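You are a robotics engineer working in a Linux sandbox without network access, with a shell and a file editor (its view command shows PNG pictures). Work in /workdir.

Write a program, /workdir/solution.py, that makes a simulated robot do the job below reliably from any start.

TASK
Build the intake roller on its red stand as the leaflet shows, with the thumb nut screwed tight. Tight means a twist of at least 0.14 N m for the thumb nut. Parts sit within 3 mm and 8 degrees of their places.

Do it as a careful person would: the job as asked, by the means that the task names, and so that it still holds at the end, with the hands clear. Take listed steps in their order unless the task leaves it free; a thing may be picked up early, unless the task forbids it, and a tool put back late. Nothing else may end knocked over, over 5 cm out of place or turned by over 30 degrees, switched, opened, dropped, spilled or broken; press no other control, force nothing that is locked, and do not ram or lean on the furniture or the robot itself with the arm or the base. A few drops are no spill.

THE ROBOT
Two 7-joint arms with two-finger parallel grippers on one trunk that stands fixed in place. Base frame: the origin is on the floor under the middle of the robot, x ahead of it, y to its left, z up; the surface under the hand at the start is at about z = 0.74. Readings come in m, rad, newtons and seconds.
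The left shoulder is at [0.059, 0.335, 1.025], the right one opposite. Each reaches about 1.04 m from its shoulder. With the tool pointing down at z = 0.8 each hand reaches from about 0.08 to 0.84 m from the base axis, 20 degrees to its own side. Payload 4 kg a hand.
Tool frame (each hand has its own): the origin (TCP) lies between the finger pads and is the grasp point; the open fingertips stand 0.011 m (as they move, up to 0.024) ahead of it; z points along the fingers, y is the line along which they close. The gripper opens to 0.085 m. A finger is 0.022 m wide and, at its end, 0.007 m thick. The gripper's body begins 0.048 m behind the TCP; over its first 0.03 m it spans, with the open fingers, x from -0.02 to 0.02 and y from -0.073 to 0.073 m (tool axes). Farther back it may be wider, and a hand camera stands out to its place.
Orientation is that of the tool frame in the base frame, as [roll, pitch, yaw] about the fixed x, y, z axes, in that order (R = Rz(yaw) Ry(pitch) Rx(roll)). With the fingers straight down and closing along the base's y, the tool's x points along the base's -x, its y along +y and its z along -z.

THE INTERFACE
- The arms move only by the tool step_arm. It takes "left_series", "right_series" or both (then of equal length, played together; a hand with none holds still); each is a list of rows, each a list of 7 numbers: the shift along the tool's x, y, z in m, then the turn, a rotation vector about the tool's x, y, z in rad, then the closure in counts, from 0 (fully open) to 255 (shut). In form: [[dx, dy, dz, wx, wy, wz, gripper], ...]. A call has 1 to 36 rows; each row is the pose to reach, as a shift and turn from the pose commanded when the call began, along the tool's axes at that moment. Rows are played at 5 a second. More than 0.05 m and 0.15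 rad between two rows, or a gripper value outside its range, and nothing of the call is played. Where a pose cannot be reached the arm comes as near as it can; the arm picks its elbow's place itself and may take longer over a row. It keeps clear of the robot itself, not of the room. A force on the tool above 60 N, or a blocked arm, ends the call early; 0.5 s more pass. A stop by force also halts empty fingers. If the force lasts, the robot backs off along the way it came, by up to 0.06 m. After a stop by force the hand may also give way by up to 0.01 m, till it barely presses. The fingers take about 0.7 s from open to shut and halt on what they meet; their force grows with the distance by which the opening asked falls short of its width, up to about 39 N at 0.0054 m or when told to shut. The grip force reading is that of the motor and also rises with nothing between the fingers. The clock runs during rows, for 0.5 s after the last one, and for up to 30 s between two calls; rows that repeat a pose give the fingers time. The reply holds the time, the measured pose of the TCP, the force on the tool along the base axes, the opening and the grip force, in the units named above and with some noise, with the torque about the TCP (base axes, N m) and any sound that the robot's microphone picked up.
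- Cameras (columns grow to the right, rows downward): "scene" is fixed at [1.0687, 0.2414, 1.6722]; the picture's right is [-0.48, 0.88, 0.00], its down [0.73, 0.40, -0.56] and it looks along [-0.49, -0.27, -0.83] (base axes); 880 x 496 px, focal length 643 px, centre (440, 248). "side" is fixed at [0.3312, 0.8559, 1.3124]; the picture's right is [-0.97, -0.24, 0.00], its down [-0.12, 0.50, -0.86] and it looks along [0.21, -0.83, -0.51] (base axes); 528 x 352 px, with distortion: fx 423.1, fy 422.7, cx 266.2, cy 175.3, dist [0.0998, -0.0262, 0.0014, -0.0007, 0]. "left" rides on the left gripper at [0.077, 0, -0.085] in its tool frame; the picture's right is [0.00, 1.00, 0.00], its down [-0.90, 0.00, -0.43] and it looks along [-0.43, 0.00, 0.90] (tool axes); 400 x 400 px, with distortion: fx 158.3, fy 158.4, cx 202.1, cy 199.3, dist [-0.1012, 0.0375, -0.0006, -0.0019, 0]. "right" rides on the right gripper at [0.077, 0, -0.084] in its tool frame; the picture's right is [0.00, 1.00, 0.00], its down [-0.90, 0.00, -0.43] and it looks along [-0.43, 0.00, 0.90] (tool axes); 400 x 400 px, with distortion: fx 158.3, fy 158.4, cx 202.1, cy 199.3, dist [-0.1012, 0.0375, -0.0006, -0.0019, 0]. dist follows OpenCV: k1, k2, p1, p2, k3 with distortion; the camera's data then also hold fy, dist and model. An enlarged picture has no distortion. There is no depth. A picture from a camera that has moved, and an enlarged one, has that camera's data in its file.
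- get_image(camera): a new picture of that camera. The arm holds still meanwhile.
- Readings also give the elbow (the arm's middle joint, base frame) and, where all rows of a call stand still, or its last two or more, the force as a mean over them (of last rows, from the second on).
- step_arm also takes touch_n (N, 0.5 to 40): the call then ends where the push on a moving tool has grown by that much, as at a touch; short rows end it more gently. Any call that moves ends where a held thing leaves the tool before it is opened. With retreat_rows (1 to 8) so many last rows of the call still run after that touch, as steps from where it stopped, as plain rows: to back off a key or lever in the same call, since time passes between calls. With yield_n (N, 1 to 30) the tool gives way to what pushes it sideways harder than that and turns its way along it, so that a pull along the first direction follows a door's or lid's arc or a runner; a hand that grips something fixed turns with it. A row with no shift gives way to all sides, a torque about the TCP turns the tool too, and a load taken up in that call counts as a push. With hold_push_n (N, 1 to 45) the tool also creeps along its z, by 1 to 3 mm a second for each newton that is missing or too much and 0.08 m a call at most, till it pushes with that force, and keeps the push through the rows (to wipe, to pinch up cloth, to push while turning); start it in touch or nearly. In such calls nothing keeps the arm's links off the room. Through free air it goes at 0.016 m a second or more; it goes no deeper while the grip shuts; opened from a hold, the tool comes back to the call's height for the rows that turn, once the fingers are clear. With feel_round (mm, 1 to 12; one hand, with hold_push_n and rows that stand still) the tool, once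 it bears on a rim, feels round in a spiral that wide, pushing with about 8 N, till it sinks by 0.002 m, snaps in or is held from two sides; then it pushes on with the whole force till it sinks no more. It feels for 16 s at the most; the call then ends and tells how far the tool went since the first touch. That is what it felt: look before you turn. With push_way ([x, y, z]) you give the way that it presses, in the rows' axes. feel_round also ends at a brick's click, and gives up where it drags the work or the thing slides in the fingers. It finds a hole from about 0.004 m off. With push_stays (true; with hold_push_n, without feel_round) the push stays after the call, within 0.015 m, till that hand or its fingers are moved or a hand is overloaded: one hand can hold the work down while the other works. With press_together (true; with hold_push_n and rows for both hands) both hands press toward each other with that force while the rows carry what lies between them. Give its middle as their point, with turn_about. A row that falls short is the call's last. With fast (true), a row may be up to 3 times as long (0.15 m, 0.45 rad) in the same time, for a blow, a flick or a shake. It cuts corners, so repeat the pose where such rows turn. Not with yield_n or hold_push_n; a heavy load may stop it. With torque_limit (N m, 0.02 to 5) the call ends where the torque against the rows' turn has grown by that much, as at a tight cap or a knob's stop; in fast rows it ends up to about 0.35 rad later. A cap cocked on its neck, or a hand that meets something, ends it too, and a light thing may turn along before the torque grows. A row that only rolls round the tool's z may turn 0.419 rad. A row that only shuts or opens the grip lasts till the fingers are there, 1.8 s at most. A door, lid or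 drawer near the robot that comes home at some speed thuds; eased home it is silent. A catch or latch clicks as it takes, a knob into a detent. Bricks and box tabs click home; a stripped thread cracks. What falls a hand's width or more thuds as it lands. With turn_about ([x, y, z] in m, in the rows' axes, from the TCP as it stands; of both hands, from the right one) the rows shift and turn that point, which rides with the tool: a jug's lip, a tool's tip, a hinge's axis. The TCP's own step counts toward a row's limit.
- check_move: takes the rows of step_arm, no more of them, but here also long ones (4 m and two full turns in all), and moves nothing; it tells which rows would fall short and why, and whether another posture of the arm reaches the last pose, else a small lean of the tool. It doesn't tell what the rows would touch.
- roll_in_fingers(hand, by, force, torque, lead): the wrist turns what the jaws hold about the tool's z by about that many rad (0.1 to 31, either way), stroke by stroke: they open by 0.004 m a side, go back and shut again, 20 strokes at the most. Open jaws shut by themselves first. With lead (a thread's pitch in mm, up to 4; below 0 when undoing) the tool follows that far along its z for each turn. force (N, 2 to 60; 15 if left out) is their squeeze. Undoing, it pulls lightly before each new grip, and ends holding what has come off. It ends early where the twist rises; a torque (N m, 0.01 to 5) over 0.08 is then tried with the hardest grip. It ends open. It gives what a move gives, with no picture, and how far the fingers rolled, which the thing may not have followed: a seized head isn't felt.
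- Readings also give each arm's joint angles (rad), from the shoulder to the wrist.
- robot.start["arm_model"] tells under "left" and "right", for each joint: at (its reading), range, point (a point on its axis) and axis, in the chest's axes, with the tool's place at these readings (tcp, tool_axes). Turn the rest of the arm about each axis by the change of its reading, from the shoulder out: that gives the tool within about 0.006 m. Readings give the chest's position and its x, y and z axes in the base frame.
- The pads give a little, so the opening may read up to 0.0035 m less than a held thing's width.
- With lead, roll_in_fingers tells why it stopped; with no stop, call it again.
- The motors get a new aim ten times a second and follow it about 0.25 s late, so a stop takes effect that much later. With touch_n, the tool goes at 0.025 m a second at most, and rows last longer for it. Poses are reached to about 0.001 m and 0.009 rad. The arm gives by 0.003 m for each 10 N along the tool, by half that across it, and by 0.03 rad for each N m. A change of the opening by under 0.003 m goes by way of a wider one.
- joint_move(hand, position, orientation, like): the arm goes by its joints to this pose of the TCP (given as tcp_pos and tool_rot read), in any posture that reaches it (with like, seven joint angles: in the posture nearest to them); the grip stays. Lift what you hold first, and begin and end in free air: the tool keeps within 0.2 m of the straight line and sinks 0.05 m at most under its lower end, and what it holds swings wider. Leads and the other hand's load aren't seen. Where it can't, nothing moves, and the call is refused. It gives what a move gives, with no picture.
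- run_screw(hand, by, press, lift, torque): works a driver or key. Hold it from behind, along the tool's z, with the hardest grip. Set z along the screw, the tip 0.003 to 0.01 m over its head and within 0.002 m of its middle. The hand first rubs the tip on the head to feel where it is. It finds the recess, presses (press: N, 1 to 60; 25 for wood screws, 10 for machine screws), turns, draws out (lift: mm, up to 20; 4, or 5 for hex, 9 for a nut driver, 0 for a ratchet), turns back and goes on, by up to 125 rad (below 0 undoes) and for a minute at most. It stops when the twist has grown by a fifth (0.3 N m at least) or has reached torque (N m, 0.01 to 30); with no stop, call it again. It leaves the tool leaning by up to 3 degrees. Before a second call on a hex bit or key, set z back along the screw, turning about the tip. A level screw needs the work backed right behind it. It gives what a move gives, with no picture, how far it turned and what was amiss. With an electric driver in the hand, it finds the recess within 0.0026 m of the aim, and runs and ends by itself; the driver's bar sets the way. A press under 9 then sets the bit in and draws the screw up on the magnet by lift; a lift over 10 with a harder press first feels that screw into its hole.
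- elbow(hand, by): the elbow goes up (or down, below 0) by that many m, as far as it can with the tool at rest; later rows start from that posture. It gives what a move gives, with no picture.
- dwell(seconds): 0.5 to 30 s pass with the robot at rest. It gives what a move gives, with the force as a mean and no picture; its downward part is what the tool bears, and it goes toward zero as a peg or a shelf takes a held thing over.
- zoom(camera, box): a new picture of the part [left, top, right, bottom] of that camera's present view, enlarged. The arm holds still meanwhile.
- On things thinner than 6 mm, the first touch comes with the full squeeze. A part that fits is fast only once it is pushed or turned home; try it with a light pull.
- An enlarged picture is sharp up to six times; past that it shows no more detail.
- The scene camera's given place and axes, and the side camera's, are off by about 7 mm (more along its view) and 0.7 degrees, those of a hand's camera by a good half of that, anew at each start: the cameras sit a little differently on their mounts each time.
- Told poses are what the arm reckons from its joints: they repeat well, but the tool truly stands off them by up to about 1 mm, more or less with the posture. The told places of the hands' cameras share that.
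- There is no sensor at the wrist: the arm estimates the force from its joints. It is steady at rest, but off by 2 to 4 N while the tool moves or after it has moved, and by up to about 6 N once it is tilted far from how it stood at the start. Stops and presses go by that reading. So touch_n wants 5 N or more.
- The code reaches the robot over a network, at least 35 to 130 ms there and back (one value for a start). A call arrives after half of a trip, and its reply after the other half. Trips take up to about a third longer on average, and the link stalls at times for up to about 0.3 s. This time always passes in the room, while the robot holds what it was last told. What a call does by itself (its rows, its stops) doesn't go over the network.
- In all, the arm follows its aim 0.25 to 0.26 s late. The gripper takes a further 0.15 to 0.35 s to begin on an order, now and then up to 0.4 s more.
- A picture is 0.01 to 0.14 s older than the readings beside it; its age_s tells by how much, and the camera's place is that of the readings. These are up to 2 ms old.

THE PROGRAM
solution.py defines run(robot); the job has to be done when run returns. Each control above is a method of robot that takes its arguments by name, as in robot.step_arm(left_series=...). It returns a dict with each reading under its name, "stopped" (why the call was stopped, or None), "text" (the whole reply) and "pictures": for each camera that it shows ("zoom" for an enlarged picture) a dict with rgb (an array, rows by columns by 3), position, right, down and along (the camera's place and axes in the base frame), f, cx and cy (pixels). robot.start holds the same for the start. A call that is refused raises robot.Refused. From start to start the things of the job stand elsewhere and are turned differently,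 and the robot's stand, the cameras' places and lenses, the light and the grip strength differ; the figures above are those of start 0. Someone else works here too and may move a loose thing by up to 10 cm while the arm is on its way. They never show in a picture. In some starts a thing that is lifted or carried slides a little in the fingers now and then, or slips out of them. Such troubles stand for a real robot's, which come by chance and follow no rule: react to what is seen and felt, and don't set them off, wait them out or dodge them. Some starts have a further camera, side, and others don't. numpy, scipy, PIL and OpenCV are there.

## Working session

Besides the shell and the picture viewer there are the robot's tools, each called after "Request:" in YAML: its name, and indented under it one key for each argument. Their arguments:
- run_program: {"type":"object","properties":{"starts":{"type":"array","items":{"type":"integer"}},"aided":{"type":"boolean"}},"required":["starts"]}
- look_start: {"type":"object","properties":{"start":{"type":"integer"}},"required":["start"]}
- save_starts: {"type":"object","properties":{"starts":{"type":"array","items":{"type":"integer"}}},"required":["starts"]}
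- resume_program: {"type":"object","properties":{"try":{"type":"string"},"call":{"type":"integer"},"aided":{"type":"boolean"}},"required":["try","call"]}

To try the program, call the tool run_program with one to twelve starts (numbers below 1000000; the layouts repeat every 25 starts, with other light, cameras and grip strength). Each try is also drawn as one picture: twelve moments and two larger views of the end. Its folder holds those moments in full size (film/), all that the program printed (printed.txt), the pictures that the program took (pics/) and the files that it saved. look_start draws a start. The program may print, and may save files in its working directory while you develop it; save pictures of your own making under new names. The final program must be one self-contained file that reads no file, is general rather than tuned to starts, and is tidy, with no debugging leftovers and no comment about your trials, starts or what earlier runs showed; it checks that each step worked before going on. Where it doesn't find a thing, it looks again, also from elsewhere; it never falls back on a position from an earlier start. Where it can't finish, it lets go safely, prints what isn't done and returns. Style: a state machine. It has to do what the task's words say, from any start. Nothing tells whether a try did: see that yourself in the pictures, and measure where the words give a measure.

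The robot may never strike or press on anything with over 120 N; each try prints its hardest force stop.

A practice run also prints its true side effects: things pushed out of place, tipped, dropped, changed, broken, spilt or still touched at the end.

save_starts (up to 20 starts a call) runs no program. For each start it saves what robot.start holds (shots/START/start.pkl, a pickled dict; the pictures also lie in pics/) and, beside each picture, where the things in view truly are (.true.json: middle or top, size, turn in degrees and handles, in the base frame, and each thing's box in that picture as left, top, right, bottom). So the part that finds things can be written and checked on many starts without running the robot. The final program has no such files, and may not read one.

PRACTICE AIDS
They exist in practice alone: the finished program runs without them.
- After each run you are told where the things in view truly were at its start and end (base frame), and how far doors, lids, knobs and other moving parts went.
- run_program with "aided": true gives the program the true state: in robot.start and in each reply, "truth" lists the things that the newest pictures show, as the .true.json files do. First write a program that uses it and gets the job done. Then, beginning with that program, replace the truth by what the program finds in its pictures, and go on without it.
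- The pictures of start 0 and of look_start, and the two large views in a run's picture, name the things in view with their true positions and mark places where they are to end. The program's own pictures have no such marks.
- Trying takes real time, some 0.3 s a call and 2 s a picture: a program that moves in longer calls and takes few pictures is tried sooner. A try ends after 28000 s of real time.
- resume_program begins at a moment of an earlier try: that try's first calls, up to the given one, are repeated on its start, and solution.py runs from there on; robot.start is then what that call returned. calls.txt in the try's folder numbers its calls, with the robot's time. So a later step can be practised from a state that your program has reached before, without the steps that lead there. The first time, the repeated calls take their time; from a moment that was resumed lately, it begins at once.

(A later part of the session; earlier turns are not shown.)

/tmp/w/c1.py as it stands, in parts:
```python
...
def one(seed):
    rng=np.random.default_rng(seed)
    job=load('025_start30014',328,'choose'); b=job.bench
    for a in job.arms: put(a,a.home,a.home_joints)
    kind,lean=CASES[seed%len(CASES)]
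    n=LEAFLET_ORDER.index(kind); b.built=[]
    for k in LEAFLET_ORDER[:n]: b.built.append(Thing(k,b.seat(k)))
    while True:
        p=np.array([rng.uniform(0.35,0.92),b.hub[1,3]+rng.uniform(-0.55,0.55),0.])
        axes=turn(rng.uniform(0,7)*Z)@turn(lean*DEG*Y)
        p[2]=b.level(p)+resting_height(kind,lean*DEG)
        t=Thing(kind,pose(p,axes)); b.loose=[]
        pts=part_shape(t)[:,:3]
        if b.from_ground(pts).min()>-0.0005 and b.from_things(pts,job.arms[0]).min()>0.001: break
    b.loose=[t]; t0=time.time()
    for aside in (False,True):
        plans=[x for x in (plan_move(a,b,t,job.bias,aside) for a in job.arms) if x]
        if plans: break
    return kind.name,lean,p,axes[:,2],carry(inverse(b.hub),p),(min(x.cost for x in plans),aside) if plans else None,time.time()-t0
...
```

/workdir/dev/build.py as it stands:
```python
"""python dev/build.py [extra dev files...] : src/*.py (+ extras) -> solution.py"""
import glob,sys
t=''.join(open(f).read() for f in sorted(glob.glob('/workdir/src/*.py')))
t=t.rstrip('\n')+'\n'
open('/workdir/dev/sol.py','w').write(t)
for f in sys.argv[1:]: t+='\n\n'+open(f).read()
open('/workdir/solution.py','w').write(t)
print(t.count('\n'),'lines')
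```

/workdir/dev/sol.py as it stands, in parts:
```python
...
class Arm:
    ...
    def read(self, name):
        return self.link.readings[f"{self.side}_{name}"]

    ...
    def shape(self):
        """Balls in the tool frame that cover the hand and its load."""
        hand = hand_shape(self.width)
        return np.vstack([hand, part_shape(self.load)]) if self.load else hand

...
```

```bash
cd /workdir && cut -c1-210 runs/026_start30014/log.txt
```

```text
CHOOSE long spacer real 473 call 328 
  #329 step_ l 11 t 513.4 [500.,418.6,1000.1] F [1.,-1.,-1.] w 62.8 q [-1.12,0.51,-0.94,1.66,-0.02,1.04,1.33]  
APPROACH long spacer real 484 call 329 left cost 2.2 tilt 60 head -173>-90 open 37
  #330 step_ l 1 t 523.0 [499.3,420.,1000.2] F [1.,-1.,0.] w 36.8 q [-1.13,0.51,-0.94,1.66,-0.02,1.04,1.33]  
  #331 step_ l 19 t 527.4 [796.5,273.,814.4] F [-1.,-3.,1.] w 36.8 q [-0.29,1.07,-0.75,1.31,1.18,0.61,2.12]  
  fit v0 long spacer e 0.81 c 0.93 s 51 [808.1,267.2,750.5] lean 90.8
  fit v0 long spacer e 0.79 c 0.92 s 49 [808.5,267.2,750.3] lean 90.0
  fit v2 short spacer e 0.41 c 0.85 s 4 [926.9,312.1,750.8] lean 92.5
  fit v3 short spacer e 0.31 c 0.06 s 1 [821.6,254.8,750.3] lean 96.0
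GRIP long spacer real 508 call 336 left cost 2.2 tilt 60 head -173>-90 open 37
  #337 step_ l 1 t 533.9 [797.7,274.9,814.6] F [-1.,-3.,1.] w 36.8 q [-0.29,1.07,-0.75,1.31,1.18,0.61,2.13]  
  #338 step_ l 10 t 536.5 [797.6,267.7,770.] F [-0.,-3.,0.] w 36.8 q [-0.25,1.12,-0.68,1.31,1.24,0.53,2.04]  
  #339 step_ l 1 t 537.8 [797.6,267.8,770.] F [-0.,-3.,0.] w 20.4 q [-0.25,1.12,-0.68,1.31,1.24,0.53,2.04]  
  #340 step_ l 4 t 539.1 [797.5,267.9,814.4] F [0.,-4.,-0.] w 20.4 q [-0.28,1.07,-0.74,1.3,1.17,0.61,2.12]  
SET_ASIDE long spacer real 518 call 340 
  #342 step_ l 21 t 545.0 [544.9,279.4,819.] F [3.,-1.,-2.] w 20.4 q [-0.96,1.39,-1.09,1.51,0.11,0.97,1.8]  
  #343 step_ l 9 t 547.4 [545.,279.,774.2] F [2.,-1.,-2.] w 20.4 q [-0.95,1.47,-1.05,1.49,0.14,0.95,1.85]  
  #344 step_ l 1 t 548.5 [544.9,279.1,774.3] F [2.,-1.,-2.] w 36.4 q [-0.95,1.47,-1.05,1.49,0.14,0.95,1.85]  
  #345 step_ l 4 t 549.9 [545.1,279.1,819.5] F [0.,-0.,-4.] w 36.4 q [-0.96,1.39,-1.09,1.51,0.11,0.97,1.8]  
CHOOSE long spacer real 537 call 345 
  #346 step_ l 7 t 552.0 [499.6,419.3,1000.6] F [-0.,-2.,-1.] w 36.4 q [-1.16,0.54,-1.02,1.66,0.05,1.04,1.26]  
APPROACH long spacer real 540 call 346 left cost 0.3 tilt 54 head -90>-90 open 37
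  #347 step_ l 1 t 553.7 [499.8,419.2,1000.3] F [-1.,-2.,-0.] w 36.4 q [-1.16,0.55,-1.02,1.66,0.05,1.04,1.26]  
  #348 step_ l 6 t 555.5 [545.4,269.1,820.7] F [1.,-1.,-1.] w 36.4 q [-0.92,1.3,-1.06,1.56,0.13,0.91,1.74]  
  fit v4 long spacer e 0.78 c 0.84 s 44 [545.2,259.2,764.5] lean 0.3
  fit v4 long spacer e 0.78 c 0.84 s 43 [545.1,259.2,764.] lean 0.0
GRIP long spacer real 549 call 351 left cost 0.3 tilt 54 head -90>-90 open 37
  #352 step_ l 1 t 558.6 [545.2,269.7,822.1] F [1.,-1.,-2.] w 36.4 q [-0.92,1.29,-1.06,1.56,0.13,0.91,1.73]  
  #353 step_ l 10 t 561.1 [544.9,269.4,776.3] F [0.,-1.,-2.] w 36.4 q [-0.9,1.37,-1.02,1.55,0.17,0.87,1.78]  
  #354 step_ l 1 t 562.5 [544.9,269.5,776.6] F [0.,-1.,-2.] w 20.4 q [-0.9,1.37,-1.02,1.55,0.17,0.87,1.78]  
  #355 step_ l 4 t 563.8 [544.9,270.7,820.9] F [0.,0.,-3.] w 20.4 q [-0.92,1.3,-1.06,1.56,0.13,0.91,1.74]  
CARRY long spacer real 558 call 355 
  #357 step_ l 8 t 567.1 [605.6,21.6,1010.5] F [1.,-1.,-2.] w 20.4 q [-0.41,0.99,-1.13,1.34,-0.03,0.86,1.3]  
ALIGN long spacer real 563 call 357 
  fit v6 long spacer e 0.70 c 0.42 s 34 [605.,11.1,995.1] lean 2.1
  fit v6 long spacer e 0.76 c 0.39 s 38 [605.,11.6,997.7] lean 0.5
  fit v6 long spacer e 0.68 c 0.46 s 32 [605.5,11.9,998.] lean 0.2
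  sight_load [0.5,0.4,0.] [0.,0.,0.]
  fit v7 shaft's tip e 0.72 c 0.00 s 7 [605.3,-29.9,963.] lean 0.0
  sight_shaft [0.,0.2,0.] [-0.1,0.,-0.]
OFFER long spacer real 569 call 360 
  rise 114.0 mouth 94.0 track [-0.5,0.2,-0.2]
  #361 step_ l 3 t 570.5 [604.8,-19.8,1009.9] F [1.,-0.,-2.] w 20.4 q [-0.32,0.99,-1.11,1.32,-0.03,0.82,1.26]  
  #362 step_ l 5 t 572.0 [604.5,-19.8,991.5] F [1.,-2.,-1.] w 20.4 q [-0.32,1.02,-1.1,1.34,-0.02,0.78,1.28]  
  #363 step_ l 7 t 574.0 [604.6,-19.9,982.9] F [2.,-2.,-1.] w 20.4 q [-0.32,1.03,-1.1,1.35,-0.02,0.77,1.29]  
LOWER long spacer real 576 call 363 
  rise 86.6 mouth 94.0 track [-0.2,-0.,-0.4]
  #364 step_ l 19 t 578.3 [605.5,-20.5,896.5] F [1.,-0.,7.] w 20.4 q [-0.32,1.17,-1.06,1.42,0.02,0.64,1.38]  
RELEASE long spacer real 585 call 364 
  rise 0.2 mouth 94.0 track [0.7,-0.4,5.2]
  #365 step_ l 1 t 579.1 [604.8,-20.2,896.6] F [2.,-0.,-0.] w 20.4 q [-0.32,1.17,-1.06,1.42,0.02,0.64,1.38]  
  #366 step_ l 1 t 580.0 [604.8,-20.1,896.5] F [2.,-0.,-1.] w 33.2 q [-0.32,1.17,-1.06,1.42,0.02,0.64,1.38]  
  #367 step_ l 4 t 581.4 [603.9,28.2,932.3] F [-1.,-2.,-3.] w 33.2 q [-0.42,1.11,-1.1,1.43,0.01,0.74,1.39]  
  fit v8 long spacer e 0.64 c 0.71 s 32 [604.9,-29.5,884.4] lean 0.1
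  sight_on_shaft [-0.3,0.6,0.4] [0.,-0.1,0.] touch 0.2
CHOOSE orange wheel real 593 call 369 
END real 593
```

```bash
cd /workdir && sed -e 's/p=np.array(\[rng.uniform(0.35,0.92),b.hub\[1,3\]+rng.uniform(-0.55,0.55),0.\])/p=b.hub[:3,3]+np.r_[rng.uniform(-0.12,0.17),rng.uniform(-0.12,0.12),0]/' -e 's/^CASES=.*/CASES=[(LONG,90),(SHORT,90),(NUT,90),(NUT,180),(SHORT,0),(BEARING,0),(GREEN,0),(ORANGE,0)]/' -e 's/n=LEAFLET_ORDER.index(kind)/n=len(LEAFLET_ORDER)-1-LEAFLET_ORDER[::-1].index(kind)/' /tmp/w/c1.py > /tmp/w/c2.py; OMP_NUM_THREADS=1 OPENBLAS_NUM_THREADS=1 timeout 575 python /tmp/w/c2.py 240 | sort
```

```text
('ball bearing', 0) [ 2 28  0]
('green wheel', 0) [ 0 30  0]
('long spacer', 90) [ 0 24  6]
('orange wheel', 0) [ 1 29  0]
('short spacer', 0) [ 2 28  0]
('short spacer', 90) [ 1 28  1]
('thumb nut', 180) [ 1  0 29]
('thumb nut', 90) [ 0 23  7]
ball bearing 0 [ 0.651 -0.023] axis [0. 0.] local [0.046 0.007] r 0.67
ball bearing 0 [ 0.654 -0.024] axis [0. 0.] local [0.048 0.006] r 0.67
orange wheel 0 [ 0.649 -0.014] axis [0. 0.] local [0.044 0.016] r 0.67
short spacer 0 [ 0.677 -0.042] axis [0. 0.] local [ 0.072 -0.012] r 0.68
short spacer 0 [ 0.679 -0.001] axis [0. 0.] local [0.074 0.029] r 0.70
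short spacer 90 [0.666 0.007] axis [1.   0.09] local [0.061 0.037] r 0.69
thumb nut 180 [ 0.673 -0.006] axis [-0. -0.] local [0.067 0.024] r 0.70
time 2.405828825632731
```

```bash
cd /workdir && python dev/build.py && python /tmp/w/lint.py && cmp solution.py dev/sol.py && python -c "import ast;ast.parse(open('solution.py').read())" && grep -n "open(\|pickle\|truth\|print(" solution.py; grep -n "#" solution.py | grep -v "# -----" | cut -c1-170; md5sum solution.py
```

```text
1788 lines
once ['align', 'approach', 'choose', 'find_stand', 'give_up', 'offer', 'recover', 'regrip', 'release', 'set_aside']
1400:                print(f"{state.name}: {trouble}")
1758:        print("The roller is built and the thumb nut is tight.")
1781:            print(f"The hands could not be cleared: {trouble}")
1783:        print("Not done: " + ", ".join(left) + ".")
115:TIP = Kind("shaft's tip", 0.0074, 0.028, True, False)       # its frame is on the shoulder
119:FLATS = 0.0127                          # the shaft's width across flats
120:COLLAR_RADIUS, COLLAR_FOOT, COLLAR_TOP = 0.0125, -0.088, -0.078     # in the shaft's frame
123:NUT_TRAVEL, PITCH_MM = 0.006, 1.0       # from where the nut rests on the stud to where it is tight
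126:NOTCH_BELOW_HUB = 0.018                                             # where the cradle bears the shaft
127:BOARD = (-0.115, -0.35), (0.175, 0.35)                              # corners in the hub's frame
160:EASY_POSTURE = np.array([-0.9, 0.6, -0.9, 1.7, 0.1, 0.8, 1.3])     # elbow up and out
269:        self.load = None        # the Thing in the fingers, posed in the tool frame
397:         "blue": (-0.45, 0.68), "maroon": (0.45, -0.02)}       # log(R/G), log(B/G) against grey
523:    tubes: list             # (inner radius, outer radius, low, high): what is solid
525:    spun_edges: np.ndarray  # those that move when the thing turns about its axis
528:    painted: np.ndarray     # surface samples that have this colour
624:EDGE_CONTRAST = 0.025       # the step in tone, per pixel, that counts as half an edge
625:CHANCE = 0.3                # the quality of edge that a sample finds in the wrong place
854:        self.loose = []         # things that lie about
855:        self.built = []         # things on the stand, from the shaft up
925:SCAN_ORDER = (GREEN, ORANGE, PULLEY, NUT, BEARING, SHAFT, LONG, SHORT)      # plainest colours first
926:LOOKALIKES = {SHORT: (BEARING,), LONG: (GREEN, ORANGE)}     # parts whose middle looks like a spacer
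934:    bulge = size ** 2 * (-(xx + yy) / 2 - np.hypot((xx - yy) / 2, xy))      # the lesser curvature
935:    least = 0.02 if colour == "red" else 0.055                              # the red ring is thin
1090:TRAVEL_MARGINS, TIGHT_MARGINS = (0.04, 0.012), (0.02, 0.004)    # from the ground, from things
1092:EYE = np.array([0.077, 0, -0.085])              # about where a hand's camera sits
1094:# For each tilt of the hand against a part's axis: how far the pads' low corner stands past
1095:# that axis, and the cost of such a hold.
1172:    tool: np.ndarray        # the tool's pose in the part's frame
1240:    grasp: np.ndarray       # the tool's pose on the bench
1241:    opening: float          # of the fingers, on their way to the grasp
1242:    width: float            # of the fingers, shut on the part
1243:    held: np.ndarray        # the part's pose in the tool frame
1244:    seat: np.ndarray        # the part's pose where it is to go
1245:    aside: bool             # whether that is a free place on the bench instead of the stand
1372:# Heading (for the left arm), tilt and bearing in degrees, and distance.
1374:# Shifts in mm and turns in degrees with which a part that catches is offered again.
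1379:AWKWARD = 5             # the cost of a move over which a part may better be set aside first
1380:MOST_SETBACKS = 8       # with any one part
1685:            return State.RELEASE        # lifting a part that is wedged would draw the shaft out
4d0e8bcce44d4b4128bf12992f1b5d05  solution.py
```

Request:
run_program:
  starts: [41002,41003,41007,41008,41012,41015,41016,41017,41019,41020,41022,41023]

```text
start 41002: the program ran to its end; ended at 1008 s after 550 calls; force stops 0; side effects: none; picture: runs/027_start41002/film.png
truly, at the start (base frame, m): roller shaft middle [0.74, 0.07, 0.767], turned 0.0 degrees; ball bearing middle [0.787, 0.335, 0.751], turned -25.0 degrees; toothed pulley middle [0.524, -0.355, 0.749], turned -4.0 degrees; roller wheel middle [0.634, 0.476, 0.75], turned 4.0 degrees; short spacer middle [0.419, 0.039, 0.746], turned -80.0 degrees; roller wheel middle [0.658, -0.285, 0.758], turned -129.0 degrees; long spacer middle [0.473, 0.028, 0.755], turned -140.0 degrees; roller wheel middle [0.637, 0.39, 0.759], turned 2.0 degrees; short spacer middle [0.772, 0.232, 0.755], turned -11.0 degrees; roller wheel middle [0.662, -0.037, 0.759], turned 160.0 degrees; ball bearing middle [0.574, 0.177, 0.753], turned -11.0 degrees; thumb nut middle [0.72, -0.191, 0.759], turned -16.0 degrees; roller stand middle [0.605, 0.07, 0.764], turned -90.0 degrees; roller board middle [0.635, 0.07, 0.753], turned -90.0 degrees
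truly, at the end (base frame, m): roller shaft middle [0.605, 0.07, 0.867], turned -34.0 degrees; ball bearing middle [0.605, 0.07, 0.956], turned -94.0 degrees; toothed pulley middle [0.605, 0.07, 0.807], turned 27.0 degrees; roller wheel middle [0.605, 0.07, 0.826], turned -34.0 degrees; short spacer middle [0.605, 0.071, 0.925], turned -36.0 degrees; roller wheel middle [0.605, 0.07, 0.909], turned -154.0 degrees; long spacer middle [0.605, 0.07, 0.884], turned -114.0 degrees; roller wheel middle [0.605, 0.07, 0.859], turned -34.0 degrees; short spacer middle [0.605, 0.07, 0.842], turned -45.0 degrees; roller wheel middle [0.605, 0.07, 0.941], turned 146.0 degrees; ball bearing middle [0.605, 0.07, 0.794], turned -33.0 degrees; thumb nut middle [0.605, 0.07, 0.973], turned -5.0 degrees; roller stand middle [0.605, 0.07, 0.764], turned -90.0 degrees
CARRY: the toothed pulley has left the fingers
CARRY: the ball bearing has left the fingers
The roller is built and the thumb nut is tight.

start 41003: the program ran to its end; ended at 873 s after 435 calls; force stops 0; side effects: none; picture: runs/027_start41003/film.png
truly, at the start (base frame, m): roller shaft middle [0.74, -0.08, 0.767], turned 0.0 degrees; ball bearing middle [0.738, 0.254, 0.753], turned 100.0 degrees; toothed pulley middle [0.549, -0.481, 0.749], turned -142.0 degrees; roller wheel middle [0.763, 0.198, 0.759], turned 90.0 degrees; short spacer middle [0.659, -0.373, 0.755], turned -66.0 degrees; roller wheel middle [0.671, -0.454, 0.755], turned 16.0 degrees; long spacer middle [0.628, 0.112, 0.764], turned 6.0 degrees; roller wheel middle [0.663, 0.042, 0.759], turned 176.0 degrees; short spacer middle [0.491, -0.043, 0.755], turned -98.0 degrees; roller wheel middle [0.669,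 -0.285, 0.759], turned -42.0 degrees; ball bearing middle [0.697, -0.16, 0.753], turned -10.0 degrees; thumb nut middle [0.643, -0.195, 0.759], turned 65.0 degrees; roller stand middle [0.605, -0.08, 0.764], turned -90.0 degrees; roller board middle [0.635, -0.08, 0.753], turned -90.0 degrees
truly, at the end (base frame, m): roller shaft middle [0.605, -0.08, 0.867], turned 147.0 degrees; ball bearing middle [0.605, -0.08, 0.794], turned 86.0 degrees; toothed pulley middle [0.605, -0.08, 0.807], turned -92.0 degrees; roller wheel middle [0.605, -0.08, 0.941], turned 86.0 degrees; short spacer middle [0.605, -0.08, 0.842], turned -44.0 degrees; roller wheel middle [0.605, -0.08, 0.909], turned 27.0 degrees; long spacer middle [0.605, -0.08, 0.884], turned -3.0 degrees; roller wheel middle [0.605, -0.08, 0.859], turned 147.0 degrees; short spacer middle [0.605, -0.08, 0.925], turned -130.0 degrees; roller wheel middle [0.605, -0.08, 0.826], turned -33.0 degrees; ball bearing middle [0.605, -0.08, 0.956], turned 27.0 degrees; thumb nut middle [0.605, -0.08, 0.973], turned 42.0 degrees; roller stand middle [0.605, -0.08, 0.764], turned -90.0 degrees; roller board middle [0.635, -0.08, 0.753], turned -90.0 degrees
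The roller is built and the thumb nut is tight.

start 41007: the program ran to its end; ended at 865 s after 419 calls; force stops 0; side effects: none; picture: runs/027_start41007/film.png
truly, at the start (base frame, m): roller shaft middle [0.74, -0.08, 0.767], turned 0.0 degrees; ball bearing middle [0.756, 0.066, 0.753], turned 88.0 degrees; toothed pulley middle [0.739, -0.419, 0.758], turned -151.0 degrees; roller wheel middle [0.472, 0.013, 0.755], turned 14.0 degrees; short spacer middle [0.649, -0.26, 0.755], turned 141.0 degrees; roller wheel middle [0.59, -0.508, 0.75], turned -121.0 degrees; long spacer middle [0.519, -0.063, 0.764], turned 23.0 degrees; roller wheel middle [0.727, 0.274, 0.758], turned 160.0 degrees; short spacer middle [0.762, 0.132, 0.755], turned -37.0 degrees; roller wheel middle [0.776, -0.338, 0.759], turned 120.0 degrees; ball bearing middle [0.6, 0.012, 0.753], turned 75.0 degrees; thumb nut middle [0.456, -0.058, 0.75], turned 147.0 degrees; roller stand middle [0.605, -0.08, 0.764], turned -90.0 degrees; roller board middle [0.635, -0.08, 0.753], turned -90.0 degrees; leaflet middle [0.895, -0.08, 0.873], turned -90.0 degrees
truly, at the end (base frame, m): roller shaft middle [0.605, -0.08, 0.867], turned 146.0 degrees; ball bearing middle [0.605, -0.08, 0.956], turned 88.0 degrees; toothed pulley middle [0.605, -0.08, 0.807], turned -92.0 degrees; roller wheel middle [0.605, -0.08, 0.941], turned 88.0 degrees; short spacer middle [0.605, -0.08, 0.842], turned 154.0 degrees; roller wheel middle [0.605, -0.08, 0.859], turned -92.0 degrees; long spacer middle [0.605, -0.08, 0.884], turned 21.0 degrees; roller wheel middle [0.605, -0.08, 0.909], turned 88.0 degrees; short spacer middle [0.604, -0.08, 0.925], turned -63.0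 degrees; roller wheel middle [0.605, -0.08, 0.826], turned 148.0 degrees; ball bearing middle [0.605, -0.08, 0.794], turned 88.0 degrees; thumb nut middle [0.605, -0.08, 0.973], turned 101.0 degrees; roller stand middle [0.605, -0.08, 0.764], turned -90.0 degrees; roller board middle [0.635, -0.08, 0.753], turned -90.0 degrees
The roller is built and the thumb nut is tight.

start 41008: the program ran to its end; ended at 812 s after 410 calls; force stops 0; side effects: none; picture: runs/027_start41008/film.png
truly, at the start (base frame, m): roller shaft middle [0.79, 0.07, 0.767], turned 0.0 degrees; ball bearing middle [0.673, 0.45, 0.744], turned 162.0 degrees; toothed pulley middle [0.536, -0.31, 0.749], turned 120.0 degrees; roller wheel middle [0.61, 0.3, 0.759], turned -44.0 degrees; short spacer middle [0.827, -0.204, 0.755], turned -134.0 degrees; roller wheel middle [0.722, -0.167, 0.759], turned 67.0 degrees; long spacer middle [0.692, 0.16, 0.764], turned -163.0 degrees; roller wheel middle [0.771, 0.372, 0.759], turned 133.0 degrees; short spacer middle [0.706, 0.334, 0.755], turned 150.0 degrees; roller wheel middle [0.719, -0.295, 0.756], turned 160.0 degrees; ball bearing middle [0.534, 0.063, 0.751], turned -148.0 degrees; thumb nut middle [0.706, -0.229, 0.759], turned 162.0 degrees; roller stand middle [0.655, 0.07, 0.764], turned -90.0 degrees; roller board middle [0.685, 0.07, 0.753], turned -90.0 degrees
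truly, at the end (base frame, m): roller shaft middle [0.655, 0.07, 0.867], turned -34.0 degrees; ball bearing middle [0.655, 0.07, 0.794], turned 146.0 degrees; toothed pulley middle [0.655, 0.07, 0.807], turned 86.0 degrees; roller wheel middle [0.655, 0.07, 0.826], turned -34.0 degrees; short spacer middle [0.655, 0.069, 0.925], turned -112.0 degrees; roller wheel middle [0.655, 0.07, 0.909], turned 86.0 degrees; long spacer middle [0.655, 0.07, 0.884], turned -168.0 degrees; roller wheel middle [0.655, 0.07, 0.859], turned 86.0 degrees; short spacer middle [0.655, 0.07, 0.842], turned 134.0 degrees; roller wheel middle [0.655, 0.07, 0.941], turned 146.0 degrees; ball bearing middle [0.655, 0.07, 0.956], turned -94.0 degrees; thumb nut middle [0.655, 0.07, 0.973], turned 160.0 degrees
The roller is built and the thumb nut is tight.

start 41012: the program ran to its end; ended at 902 s after 462 calls; force stops 0; side effects: none; picture: runs/027_start41012/film.png
truly, at the start (base frame, m): roller shaft middle [0.74, -0.08, 0.767], turned 0.0 degrees; ball bearing middle [0.675, 0.116, 0.753], turned 35.0 degrees; toothed pulley middle [0.758, -0.315, 0.758], turned 92.0 degrees; roller wheel middle [0.56, 0.15, 0.759], turned -44.0 degrees; short spacer middle [0.406, -0.09, 0.746], turned 8.0 degrees; roller wheel middle [0.61, -0.499, 0.75], turned -127.0 degrees; long spacer middle [0.643, 0.197, 0.764], turned 8.0 degrees; roller wheel middle [0.745, 0.237, 0.759], turned -46.0 degrees; short spacer middle [0.648, 0.289, 0.75], turned -180.0 degrees; roller wheel middle [0.706, -0.402, 0.759], turned 4.0 degrees; ball bearing middle [0.472, -0.079, 0.744], turned -9.0 degrees; thumb nut middle [0.701, -0.295, 0.759], turned -3.0 degrees; roller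 stand middle [0.605, -0.08, 0.764], turned -90.0 degrees; roller board middle [0.635, -0.08, 0.753], turned -90.0 degrees
truly, at the end (base frame, m): roller shaft middle [0.605, -0.08, 0.867], turned 146.0 degrees; ball bearing middle [0.605, -0.08, 0.794], turned 26.0 degrees; toothed pulley middle [0.605, -0.08, 0.807], turned 85.0 degrees; roller wheel middle [0.605, -0.08, 0.941], turned -34.0 degrees; short spacer middle [0.605, -0.081, 0.842], turned -29.0 degrees; roller wheel middle [0.605, -0.08, 0.859], turned -94.0 degrees; long spacer middle [0.605, -0.08, 0.884], turned -13.0 degrees; roller wheel middle [0.605, -0.08, 0.909], turned -94.0 degrees; short spacer middle [0.605, -0.08, 0.925], turned 175.0 degrees; roller wheel middle [0.605, -0.08, 0.826], turned 26.0 degrees; ball bearing middle [0.605, -0.08, 0.956], turned -154.0 degrees; thumb nut middle [0.605, -0.08, 0.973], turned -7.0 degrees; roller stand middle [0.605, -0.08, 0.764], turned -90.0 degrees; roller board middle [0.635, -0.08, 0.753], turned -90.0 degrees
CARRY: the orange wheel has left the fingers
The roller is built and the thumb nut is tight.

start 41015: the program ran to its end; ended at 913 s after 492 calls; force stops 0; side effects: none; picture: runs/027_start41015/film.png
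truly, at the start (base frame, m): roller shaft middle [0.74, -0.03, 0.767], turned 0.0 degrees; ball bearing middle [0.723, 0.166, 0.753], turned -78.0 degrees; toothed pulley middle [0.577, -0.442, 0.749], turned -68.0 degrees; roller wheel middle [0.658, 0.171, 0.759], turned 9.0 degrees; short spacer middle [0.469, 0.007, 0.751], turned 91.0 degrees; roller wheel middle [0.73, -0.203, 0.759], turned 167.0 degrees; long spacer middle [0.514, 0.077, 0.764], turned 0.0 degrees; roller wheel middle [0.73, 0.286, 0.759], turned -155.0 degrees; short spacer middle [0.65, 0.372, 0.746], turned -104.0 degrees; roller wheel middle [0.754, -0.417, 0.75], turned 49.0 degrees; ball bearing middle [0.666, -0.235, 0.753], turned -143.0 degrees; thumb nut middle [0.469, -0.045, 0.752], turned 95.0 degrees; roller stand middle [0.605, -0.03, 0.764], turned -90.0 degrees; roller board middle [0.635, -0.03, 0.753], turned -90.0 degrees
truly, at the end (base frame, m): roller shaft middle [0.605, -0.03, 0.867], turned -33.0 degrees; ball bearing middle [0.605, -0.031, 0.956], turned -93.0 degrees; toothed pulley middle [0.605, -0.03, 0.807], turned -33.0 degrees; roller wheel middle [0.605, -0.031, 0.941], turned 27.0 degrees; short spacer middle [0.605, -0.03, 0.925], turned -76.0 degrees; roller wheel middle [0.605, -0.03, 0.859], turned -154.0 degrees; long spacer middle [0.605, -0.03, 0.884], turned 11.0 degrees; roller wheel middle [0.605, -0.03, 0.909], turned -154.0 degrees; short spacer middle [0.605, -0.03, 0.842], turned -138.0 degrees; roller wheel middle [0.605, -0.03, 0.826], turned 87.0 degrees; ball bearing middle [0.605, -0.03, 0.794], turned -153.0 degrees; thumb nut middle [0.605, -0.03, 0.973], turned -106.0 degrees
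CARRY: the thumb nut has left the fingers
The roller is built and the thumb nut is tight.

start 41016: the program ran to its end; ended at 869 s after 460 calls; force stops 0; side effects: none; picture: runs/027_start41016/film.png
truly, at the start (base frame, m): roller shaft middle [0.74, -0.03, 0.767], turned 0.0 degrees; ball bearing middle [0.647, 0.309, 0.753], turned 70.0 degrees; toothed pulley middle [0.661, -0.257, 0.758], turned 151.0 degrees; roller wheel middle [0.648, 0.117, 0.759], turned 92.0 degrees; short spacer middle [0.728, -0.334, 0.755], turned 63.0 degrees; roller wheel middle [0.47, -0.07, 0.755], turned -112.0 degrees; long spacer middle [0.625, 0.187, 0.764], turned -56.0 degrees; roller wheel middle [0.69, 0.244, 0.759], turned 13.0 degrees; short spacer middle [0.571, 0.056, 0.755], turned 7.0 degrees; roller wheel middle [0.623, -0.398, 0.755], turned 138.0 degrees; ball bearing middle [0.784, -0.301, 0.752], turned -91.0 degrees; thumb nut middle [0.698, -0.123, 0.759], turned -16.0 degrees; roller stand middle [0.605, -0.03, 0.764], turned -90.0 degrees; roller board middle [0.635, -0.03, 0.753], turned -90.0 degrees
truly, at the end (base frame, m): roller shaft middle [0.605, -0.03, 0.867], turned -33.0 degrees; ball bearing middle [0.605, -0.03, 0.794], turned 25.0 degrees; toothed pulley middle [0.605, -0.03, 0.807], turned 147.0 degrees; roller wheel middle [0.605, -0.03, 0.826], turned 87.0 degrees; short spacer middle [0.605, -0.03, 0.842], turned 88.0 degrees; roller wheel middle [0.605, -0.03, 0.909], turned -153.0 degrees; long spacer middle [0.605, -0.031, 0.884], turned -74.0 degrees; roller wheel middle [0.605, -0.03, 0.859], turned -33.0 degrees; short spacer middle [0.605, -0.03, 0.925], turned 9.0 degrees; roller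 wheel middle [0.605, -0.03, 0.941], turned 147.0 degrees; ball bearing middle [0.605, -0.03, 0.956], turned -94.0 degrees; thumb nut middle [0.605, -0.03, 0.973], turned -14.0 degrees
GRIP: the ball bearing was not gripped
The roller is built and the thumb nut is tight.

start 41017: the program ran to its end; ended at 861 s after 424 calls; force stops 0; side effects: none; picture: runs/027_start41017/film.png
truly, at the start (base frame, m): roller shaft middle [0.74, -0.03, 0.767], turned 0.0 degrees; ball bearing middle [0.485, -0.022, 0.751], turned 131.0 degrees; toothed pulley middle [0.654, -0.365, 0.758], turned -83.0 degrees; roller wheel middle [0.645, 0.391, 0.75], turned 41.0 degrees; short spacer middle [0.696, -0.168, 0.755], turned 48.0 degrees; roller wheel middle [0.546, -0.37, 0.759], turned -37.0 degrees; long spacer middle [0.497, -0.079, 0.764], turned 58.0 degrees; roller wheel middle [0.753, 0.291, 0.759], turned 142.0 degrees; short spacer middle [0.766, 0.178, 0.755], turned -47.0 degrees; roller wheel middle [0.741, -0.252, 0.759], turned 151.0 degrees; ball bearing middle [0.696, -0.068, 0.753], turned 86.0 degrees; thumb nut middle [0.648, -0.253, 0.759], turned 107.0 degrees; roller stand middle [0.605, -0.03, 0.764], turned -90.0 degrees; roller board middle [0.635, -0.03, 0.753], turned -90.0 degrees
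truly, at the end (base frame, m): roller shaft middle [0.605, -0.03, 0.867], turned -35.0 degrees; ball bearing middle [0.605, -0.03, 0.794], turned 145.0 degrees; toothed pulley middle [0.605, -0.03, 0.807], turned -35.0 degrees; roller wheel middle [0.605, -0.03, 0.826], turned 25.0 degrees; short spacer middle [0.605, -0.029, 0.842], turned 59.0 degrees; roller wheel middle [0.605, -0.03, 0.859], turned -35.0 degrees; long spacer middle [0.605, -0.03, 0.884], turned 39.0 degrees; roller wheel middle [0.605, -0.03, 0.909], turned 85.0 degrees; short spacer middle [0.605, -0.03, 0.925], turned -82.0 degrees; roller wheel middle [0.605, -0.03, 0.941], turned 145.0 degrees; ball bearing middle [0.605, -0.03, 0.956], turned 145.0 degrees; thumb nut middle [0.605, -0.03, 0.973], turned 101.0 degrees
The roller is built and the thumb nut is tight.

start 41019: the program ran to its end; ended at 812 s after 415 calls; force stops 0; side effects: none; picture: runs/027_start41019/film.png
truly, at the start (base frame, m): roller shaft middle [0.74, 0.02, 0.767], turned 0.0 degrees; ball bearing middle [0.623, 0.121, 0.753], turned -102.0 degrees; toothed pulley middle [0.555, -0.2, 0.758], turned -67.0 degrees; roller wheel middle [0.692, 0.352, 0.759], turned -155.0 degrees; short spacer middle [0.679, 0.12, 0.755], turned 70.0 degrees; roller wheel middle [0.662, -0.31, 0.759], turned 132.0 degrees; long spacer middle [0.765, 0.256, 0.764], turned 136.0 degrees; roller wheel middle [0.504, 0.042, 0.759], turned 85.0 degrees; short spacer middle [0.666, 0.264, 0.755], turned 0.0 degrees; roller wheel middle [0.512, -0.375, 0.75], turned 24.0 degrees; ball bearing middle [0.691, -0.193, 0.753], turned 44.0 degrees; thumb nut middle [0.749, -0.265, 0.759], turned 58.0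 degrees; roller stand middle [0.605, 0.02, 0.764], turned -90.0 degrees; roller board middle [0.635, 0.02, 0.753], turned -90.0 degrees; leaflet middle [0.895, 0.02, 0.873], turned -90.0 degrees
truly, at the end (base frame, m): roller shaft middle [0.605, 0.02, 0.867], turned -34.0 degrees; ball bearing middle [0.605, 0.02, 0.794], turned -93.0 degrees; toothed pulley middle [0.605, 0.02, 0.807], turned -93.0 degrees; roller wheel middle [0.605, 0.02, 0.941], turned -154.0 degrees; short spacer middle [0.605, 0.021, 0.925], turned 50.0 degrees; roller wheel middle [0.605, 0.02, 0.859], turned 146.0 degrees; long spacer middle [0.606, 0.02, 0.884], turned 95.0 degrees; roller wheel middle [0.605, 0.02, 0.909], turned 86.0 degrees; short spacer middle [0.605, 0.02, 0.842], turned -25.0 degrees; roller wheel middle [0.605, 0.02, 0.826], turned 27.0 degrees; ball bearing middle [0.605, 0.02, 0.956], turned 26.0 degrees; thumb nut middle [0.605, 0.02, 0.973], turned 71.0 degrees
The roller is built and the thumb nut is tight.

start 41020: the program ran to its end; ended at 822 s after 410 calls; force stops 0; side effects: none; picture: runs/027_start41020/film.png
truly, at the start (base frame, m): roller shaft middle [0.79, 0.07, 0.767], turned 0.0 degrees; ball bearing middle [0.721, 0.278, 0.753], turned -4.0 degrees; toothed pulley middle [0.838, -0.185, 0.756], turned -11.0 degrees; roller wheel middle [0.487, 0.154, 0.75], turned -13.0 degrees; short spacer middle [0.674, -0.288, 0.751], turned 146.0 degrees; roller wheel middle [0.76, -0.266, 0.759], turned -52.0 degrees; long spacer middle [0.502, 0.069, 0.755], turned -68.0 degrees; roller wheel middle [0.691, 0.409, 0.759], turned 47.0 degrees; short spacer middle [0.781, 0.403, 0.755], turned -140.0 degrees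; roller wheel middle [0.735, -0.133, 0.759], turned -67.0 degrees; ball bearing middle [0.557, 0.065, 0.753], turned -126.0 degrees; thumb nut middle [0.569, -0.259, 0.759], turned -57.0 degrees; roller stand middle [0.655, 0.07, 0.764], turned -90.0 degrees; roller board middle [0.685, 0.07, 0.753], turned -90.0 degrees
truly, at the end (base frame, m): roller shaft middle [0.655, 0.07, 0.867], turned -34.0 degrees; ball bearing middle [0.655, 0.07, 0.794], turned -34.0 degrees; toothed pulley middle [0.655, 0.07, 0.807], turned 26.0 degrees; roller wheel middle [0.655, 0.07, 0.826], turned 26.0 degrees; short spacer middle [0.655, 0.07, 0.925], turned -60.0 degrees; roller wheel middle [0.655, 0.07, 0.909], turned -33.0 degrees; long spacer middle [0.655, 0.07, 0.884], turned -42.0 degrees; roller wheel middle [0.655, 0.07, 0.859], turned 26.0 degrees; short spacer middle [0.655, 0.07, 0.842], turned -172.0 degrees; roller wheel middle [0.655, 0.07, 0.941], turned -34.0 degrees; ball bearing middle [0.655, 0.07, 0.956], turned -154.0 degrees; thumb nut middle [0.655, 0.07, 0.973], turned -64.0 degrees
The roller is built and the thumb nut is tight.

start 41022: the program ran to its end; ended at 853 s after 411 calls; force stops 0; side effects: none; picture: runs/027_start41022/film.png
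truly, at the start (base frame, m): roller shaft middle [0.74, -0.08, 0.767], turned 0.0 degrees; ball bearing middle [0.491, -0.002, 0.753], turned 118.0 degrees; toothed pulley middle [0.606, -0.482, 0.749], turned 12.0 degrees; roller wheel middle [0.471, -0.075, 0.755], turned -52.0 degrees; short spacer middle [0.487, -0.501, 0.746], turned -146.0 degrees; roller wheel middle [0.686, -0.445, 0.756], turned 137.0 degrees; long spacer middle [0.746, 0.195, 0.764], turned -46.0 degrees; roller wheel middle [0.648, 0.158, 0.759], turned 26.0 degrees; short spacer middle [0.763, 0.099, 0.755], turned -54.0 degrees; roller wheel middle [0.752, -0.235, 0.759], turned -70.0 degrees; ball bearing middle [0.666, -0.265, 0.753], turned 7.0 degrees; thumb nut middle [0.493, -0.413, 0.759], turned 98.0 degrees; roller stand middle [0.605, -0.08, 0.764], turned -90.0 degrees; roller board middle [0.635, -0.08, 0.753], turned -90.0 degrees; leaflet middle [0.895, -0.08, 0.873], turned -90.0 degrees
truly, at the end (base frame, m): roller shaft middle [0.605, -0.08, 0.867], turned 146.0 degrees; ball bearing middle [0.605, -0.08, 0.956], turned 87.0 degrees; toothed pulley middle [0.605, -0.08, 0.807], turned 23.0 degrees; roller wheel middle [0.605, -0.08, 0.941], turned -94.0 degrees; short spacer middle [0.605, -0.081, 0.842], turned -119.0 degrees; roller wheel middle [0.605, -0.08, 0.909], turned 146.0 degrees; long spacer middle [0.605, -0.08, 0.884], turned -80.0 degrees; roller wheel middle [0.605, -0.08, 0.859], turned 26.0 degrees; short spacer middle [0.605, -0.08, 0.925], turned -76.0 degrees; roller wheel middle [0.605, -0.08, 0.826], turned -34.0 degrees; ball bearing middle [0.605, -0.08, 0.794], turned 23.0 degrees; thumb nut middle [0.605, -0.08, 0.973], turned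 103.0 degrees; roller stand middle [0.605, -0.08, 0.764], turned -90.0 degrees; roller board middle [0.635, -0.08, 0.753], turned -90.0 degrees
The roller is built and the thumb nut is tight.

start 41023: the program ran to its end; ended at 916 s after 485 calls; force stops 0; side effects: none; picture: runs/027_start41023/film.png
truly, at the start (base frame, m): roller shaft middle [0.74, -0.13, 0.767], turned 0.0 degrees; ball bearing middle [0.669, -0.272, 0.753], turned -108.0 degrees; toothed pulley middle [0.536, -0.509, 0.749], turned -111.0 degrees; roller wheel middle [0.771, 0.175, 0.759], turned -56.0 degrees; short spacer middle [0.504, -0.118, 0.755], turned 161.0 degrees; roller wheel middle [0.64, -0.521, 0.75], turned -110.0 degrees; long spacer middle [0.699, -0.062, 0.764], turned -153.0 degrees; roller wheel middle [0.67, 0.25, 0.75], turned -46.0 degrees; short spacer middle [0.471, -0.021, 0.746], turned -43.0 degrees; roller wheel middle [0.725, -0.442, 0.759], turned -176.0 degrees; ball bearing middle [0.762, 0.029, 0.753], turned -88.0 degrees; thumb nut middle [0.738, -0.345, 0.759], turned 65.0 degrees; roller stand middle [0.605, -0.13, 0.764], turned -90.0 degrees; roller board middle [0.635, -0.13, 0.753], turned -90.0 degrees
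truly, at the end (base frame, m): roller shaft middle [0.605, -0.13, 0.867], turned 148.0 degrees; ball bearing middle [0.605, -0.13, 0.794], turned -92.0 degrees; toothed pulley middle [0.605, -0.13, 0.807], turned -92.0 degrees; roller wheel middle [0.605, -0.13, 0.941], turned -92.0 degrees; short spacer middle [0.605, -0.13, 0.842], turned 128.0 degrees; roller wheel middle [0.605, -0.13, 0.859], turned -92.0 degrees; long spacer middle [0.605, -0.13, 0.884], turned 161.0 degrees; roller wheel middle [0.604, -0.13, 0.909], turned -92.0 degrees; short spacer middle [0.605, -0.13, 0.925], turned -151.0 degrees; roller wheel middle [0.605, -0.13, 0.826], turned -152.0 degrees; ball bearing middle [0.605, -0.13, 0.956], turned -92.0 degrees; thumb nut middle [0.605, -0.13, 0.973], turned 90.0 degrees; roller stand middle [0.605, -0.13, 0.764], turned -90.0 degrees; roller board middle [0.635, -0.13, 0.753], turned -90.0 degrees
CARRY: the ball bearing has left the fingers
The roller is built and the thumb nut is tight.
```

```bash
cd /workdir; ls runs/027_start41016 runs/027_start41016/film; cat runs/027_start41016/printed.txt; python - <<'EOF'
import glob,cv2,numpy as np,json
ims=[]
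for r in sorted(glob.glob('runs/027_start*')):
    ps=sorted(glob.glob(r+'/pics/*zoom*.png'))
    f=sorted(glob.glob(r+'/film/*.png'))[-1]
    im=cv2.imread(f); 
    if not ims: print(f,im.shape,ps[-1],len(ps))
    im=cv2.resize(im,(480,int(480*im.shape[0]/im.shape[1])),interpolation=cv2.INTER_AREA); cv2.putText(im,r[-5:],(5,20),0,0.7,(0,255,255),2); ims.append(im)
h=min(i.shape[0] for i in ims)
cv2.imwrite('dev/end_views.png',np.vstack([np.hstack([i[:h] for i in ims[k:k+3]]) for k in range(0,12,3)]))
EOF
```

```text
runs/027_start41016:
calls.txt
film
film.png
pics
printed.txt
solution.py

runs/027_start41016/film:
00_0s.png
01_39s.png
02_64s.png
03_98s.png
04_138s.png
05_198s.png
06_248s.png
07_345s.png
08_483s.png
09_628s.png
10_741s.png
11_869s.png
GRIP: the ball bearing was not gripped
The roller is built and the thumb nut is tight.
runs/027_start41002/film/11_1008s.png (400, 640, 3) runs/027_start41002/pics/601_zoom.png 216
```

View /workdir/runs/027_start41016/film.png

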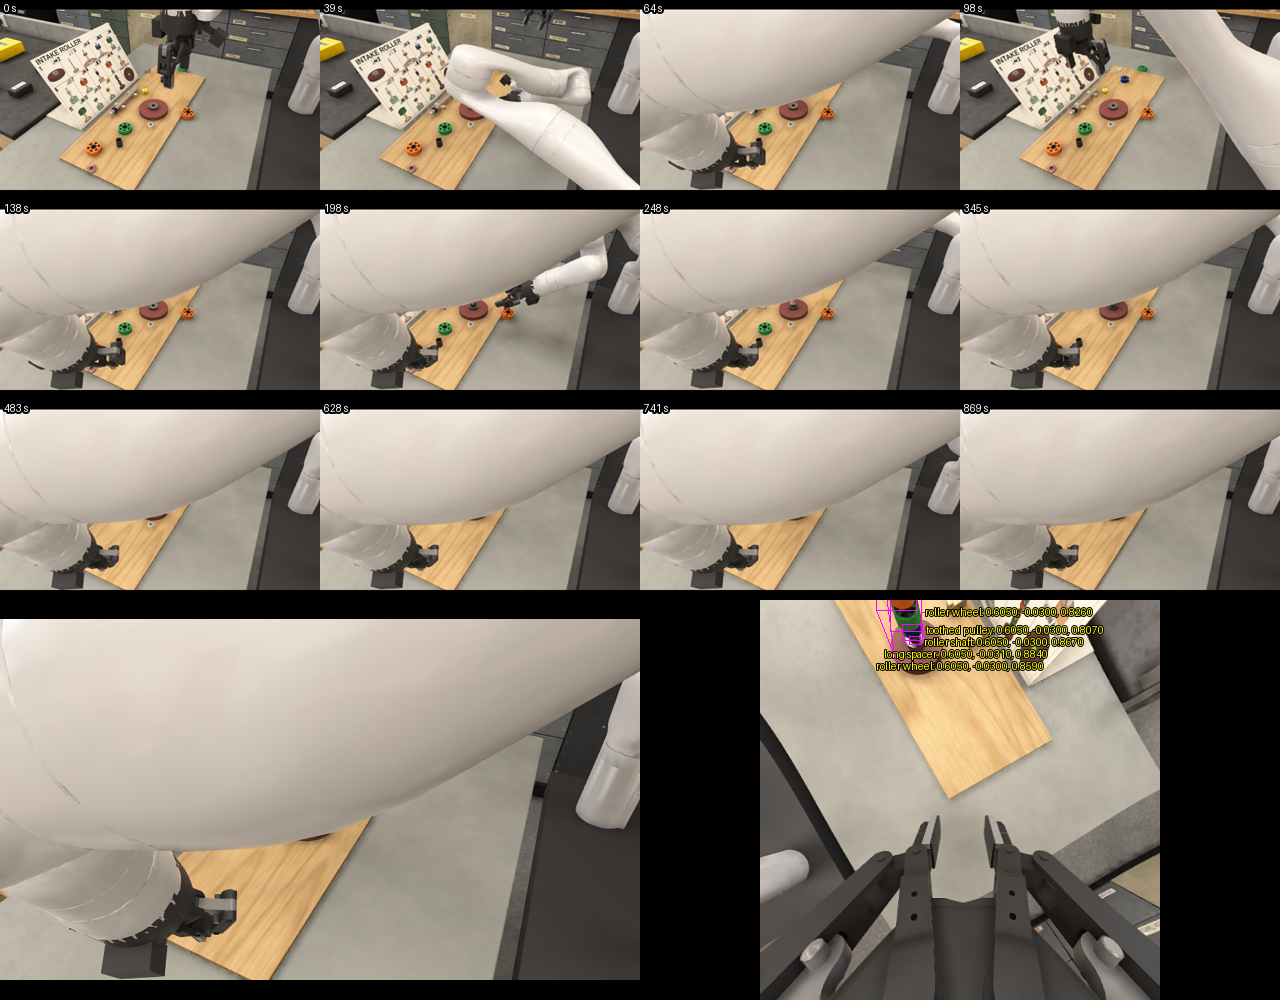

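```bash
cd /workdir && python - <<'EOF'
import glob,cv2,numpy as np,re
ims=[]
def tile(f,t):
    im=cv2.resize(cv2.imread(f),(230,230),interpolation=cv2.INTER_AREA); cv2.putText(im,t,(4,16),0,0.5,(0,255,255),1); return im
for r in sorted(glob.glob('runs/027_start*')):
    ps=sorted(glob.glob(r+'/pics/*zoom*.png')); ims.append(tile(ps[-1],r[-5:]))
r='runs/027_start41016'
C=[l.split() for l in open(r+'/calls.txt') if l[0].isdigit()]
print(' '.join(f'{c[0]}:{c[1]}{c[3][0]}' for c in C[108:150]))
zs=[int(c[0]) for c in C if c[3]=='zoom']; ps=sorted(glob.glob(r+'/pics/*zoom*.png')); print(len(zs),len(ps))
sel=[(n,p) for n,p in zip(zs,ps) if n>=118][:12]
ims+=[tile(p,'41016 call %d'%n) for n,p in sel]
cv2.imwrite('dev/end_views.png',np.vstack([np.hstack(ims[k:k+6]) for k in range(0,24,6)]))
EOF
```

```text
109:166.3s 110:168.8s 111:169.9s 112:171.3s 113:172.3d 114:176.6s 115:180.6s 116:181.6d 117:181.7z 118:183.7s 119:184.6s 120:187.6s 121:188.7s 122:189.5s 123:190.6s 124:191.8s 125:192.8d 126:192.9z 127:196.4s 128:198.1j 129:202.0s 130:205.3s 131:207.3s 132:208.4d 133:208.4z 134:209.4z 135:210.7s 136:213.2s 137:214.9s 138:216.3s 139:217.3d 140:219.7s 141:220.8d 142:220.8z 143:222.1z 144:223.2s 145:224.8s 146:226.9s 147:234.5s 148:235.2s 149:236.4s 150:237.8s
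159 159
```

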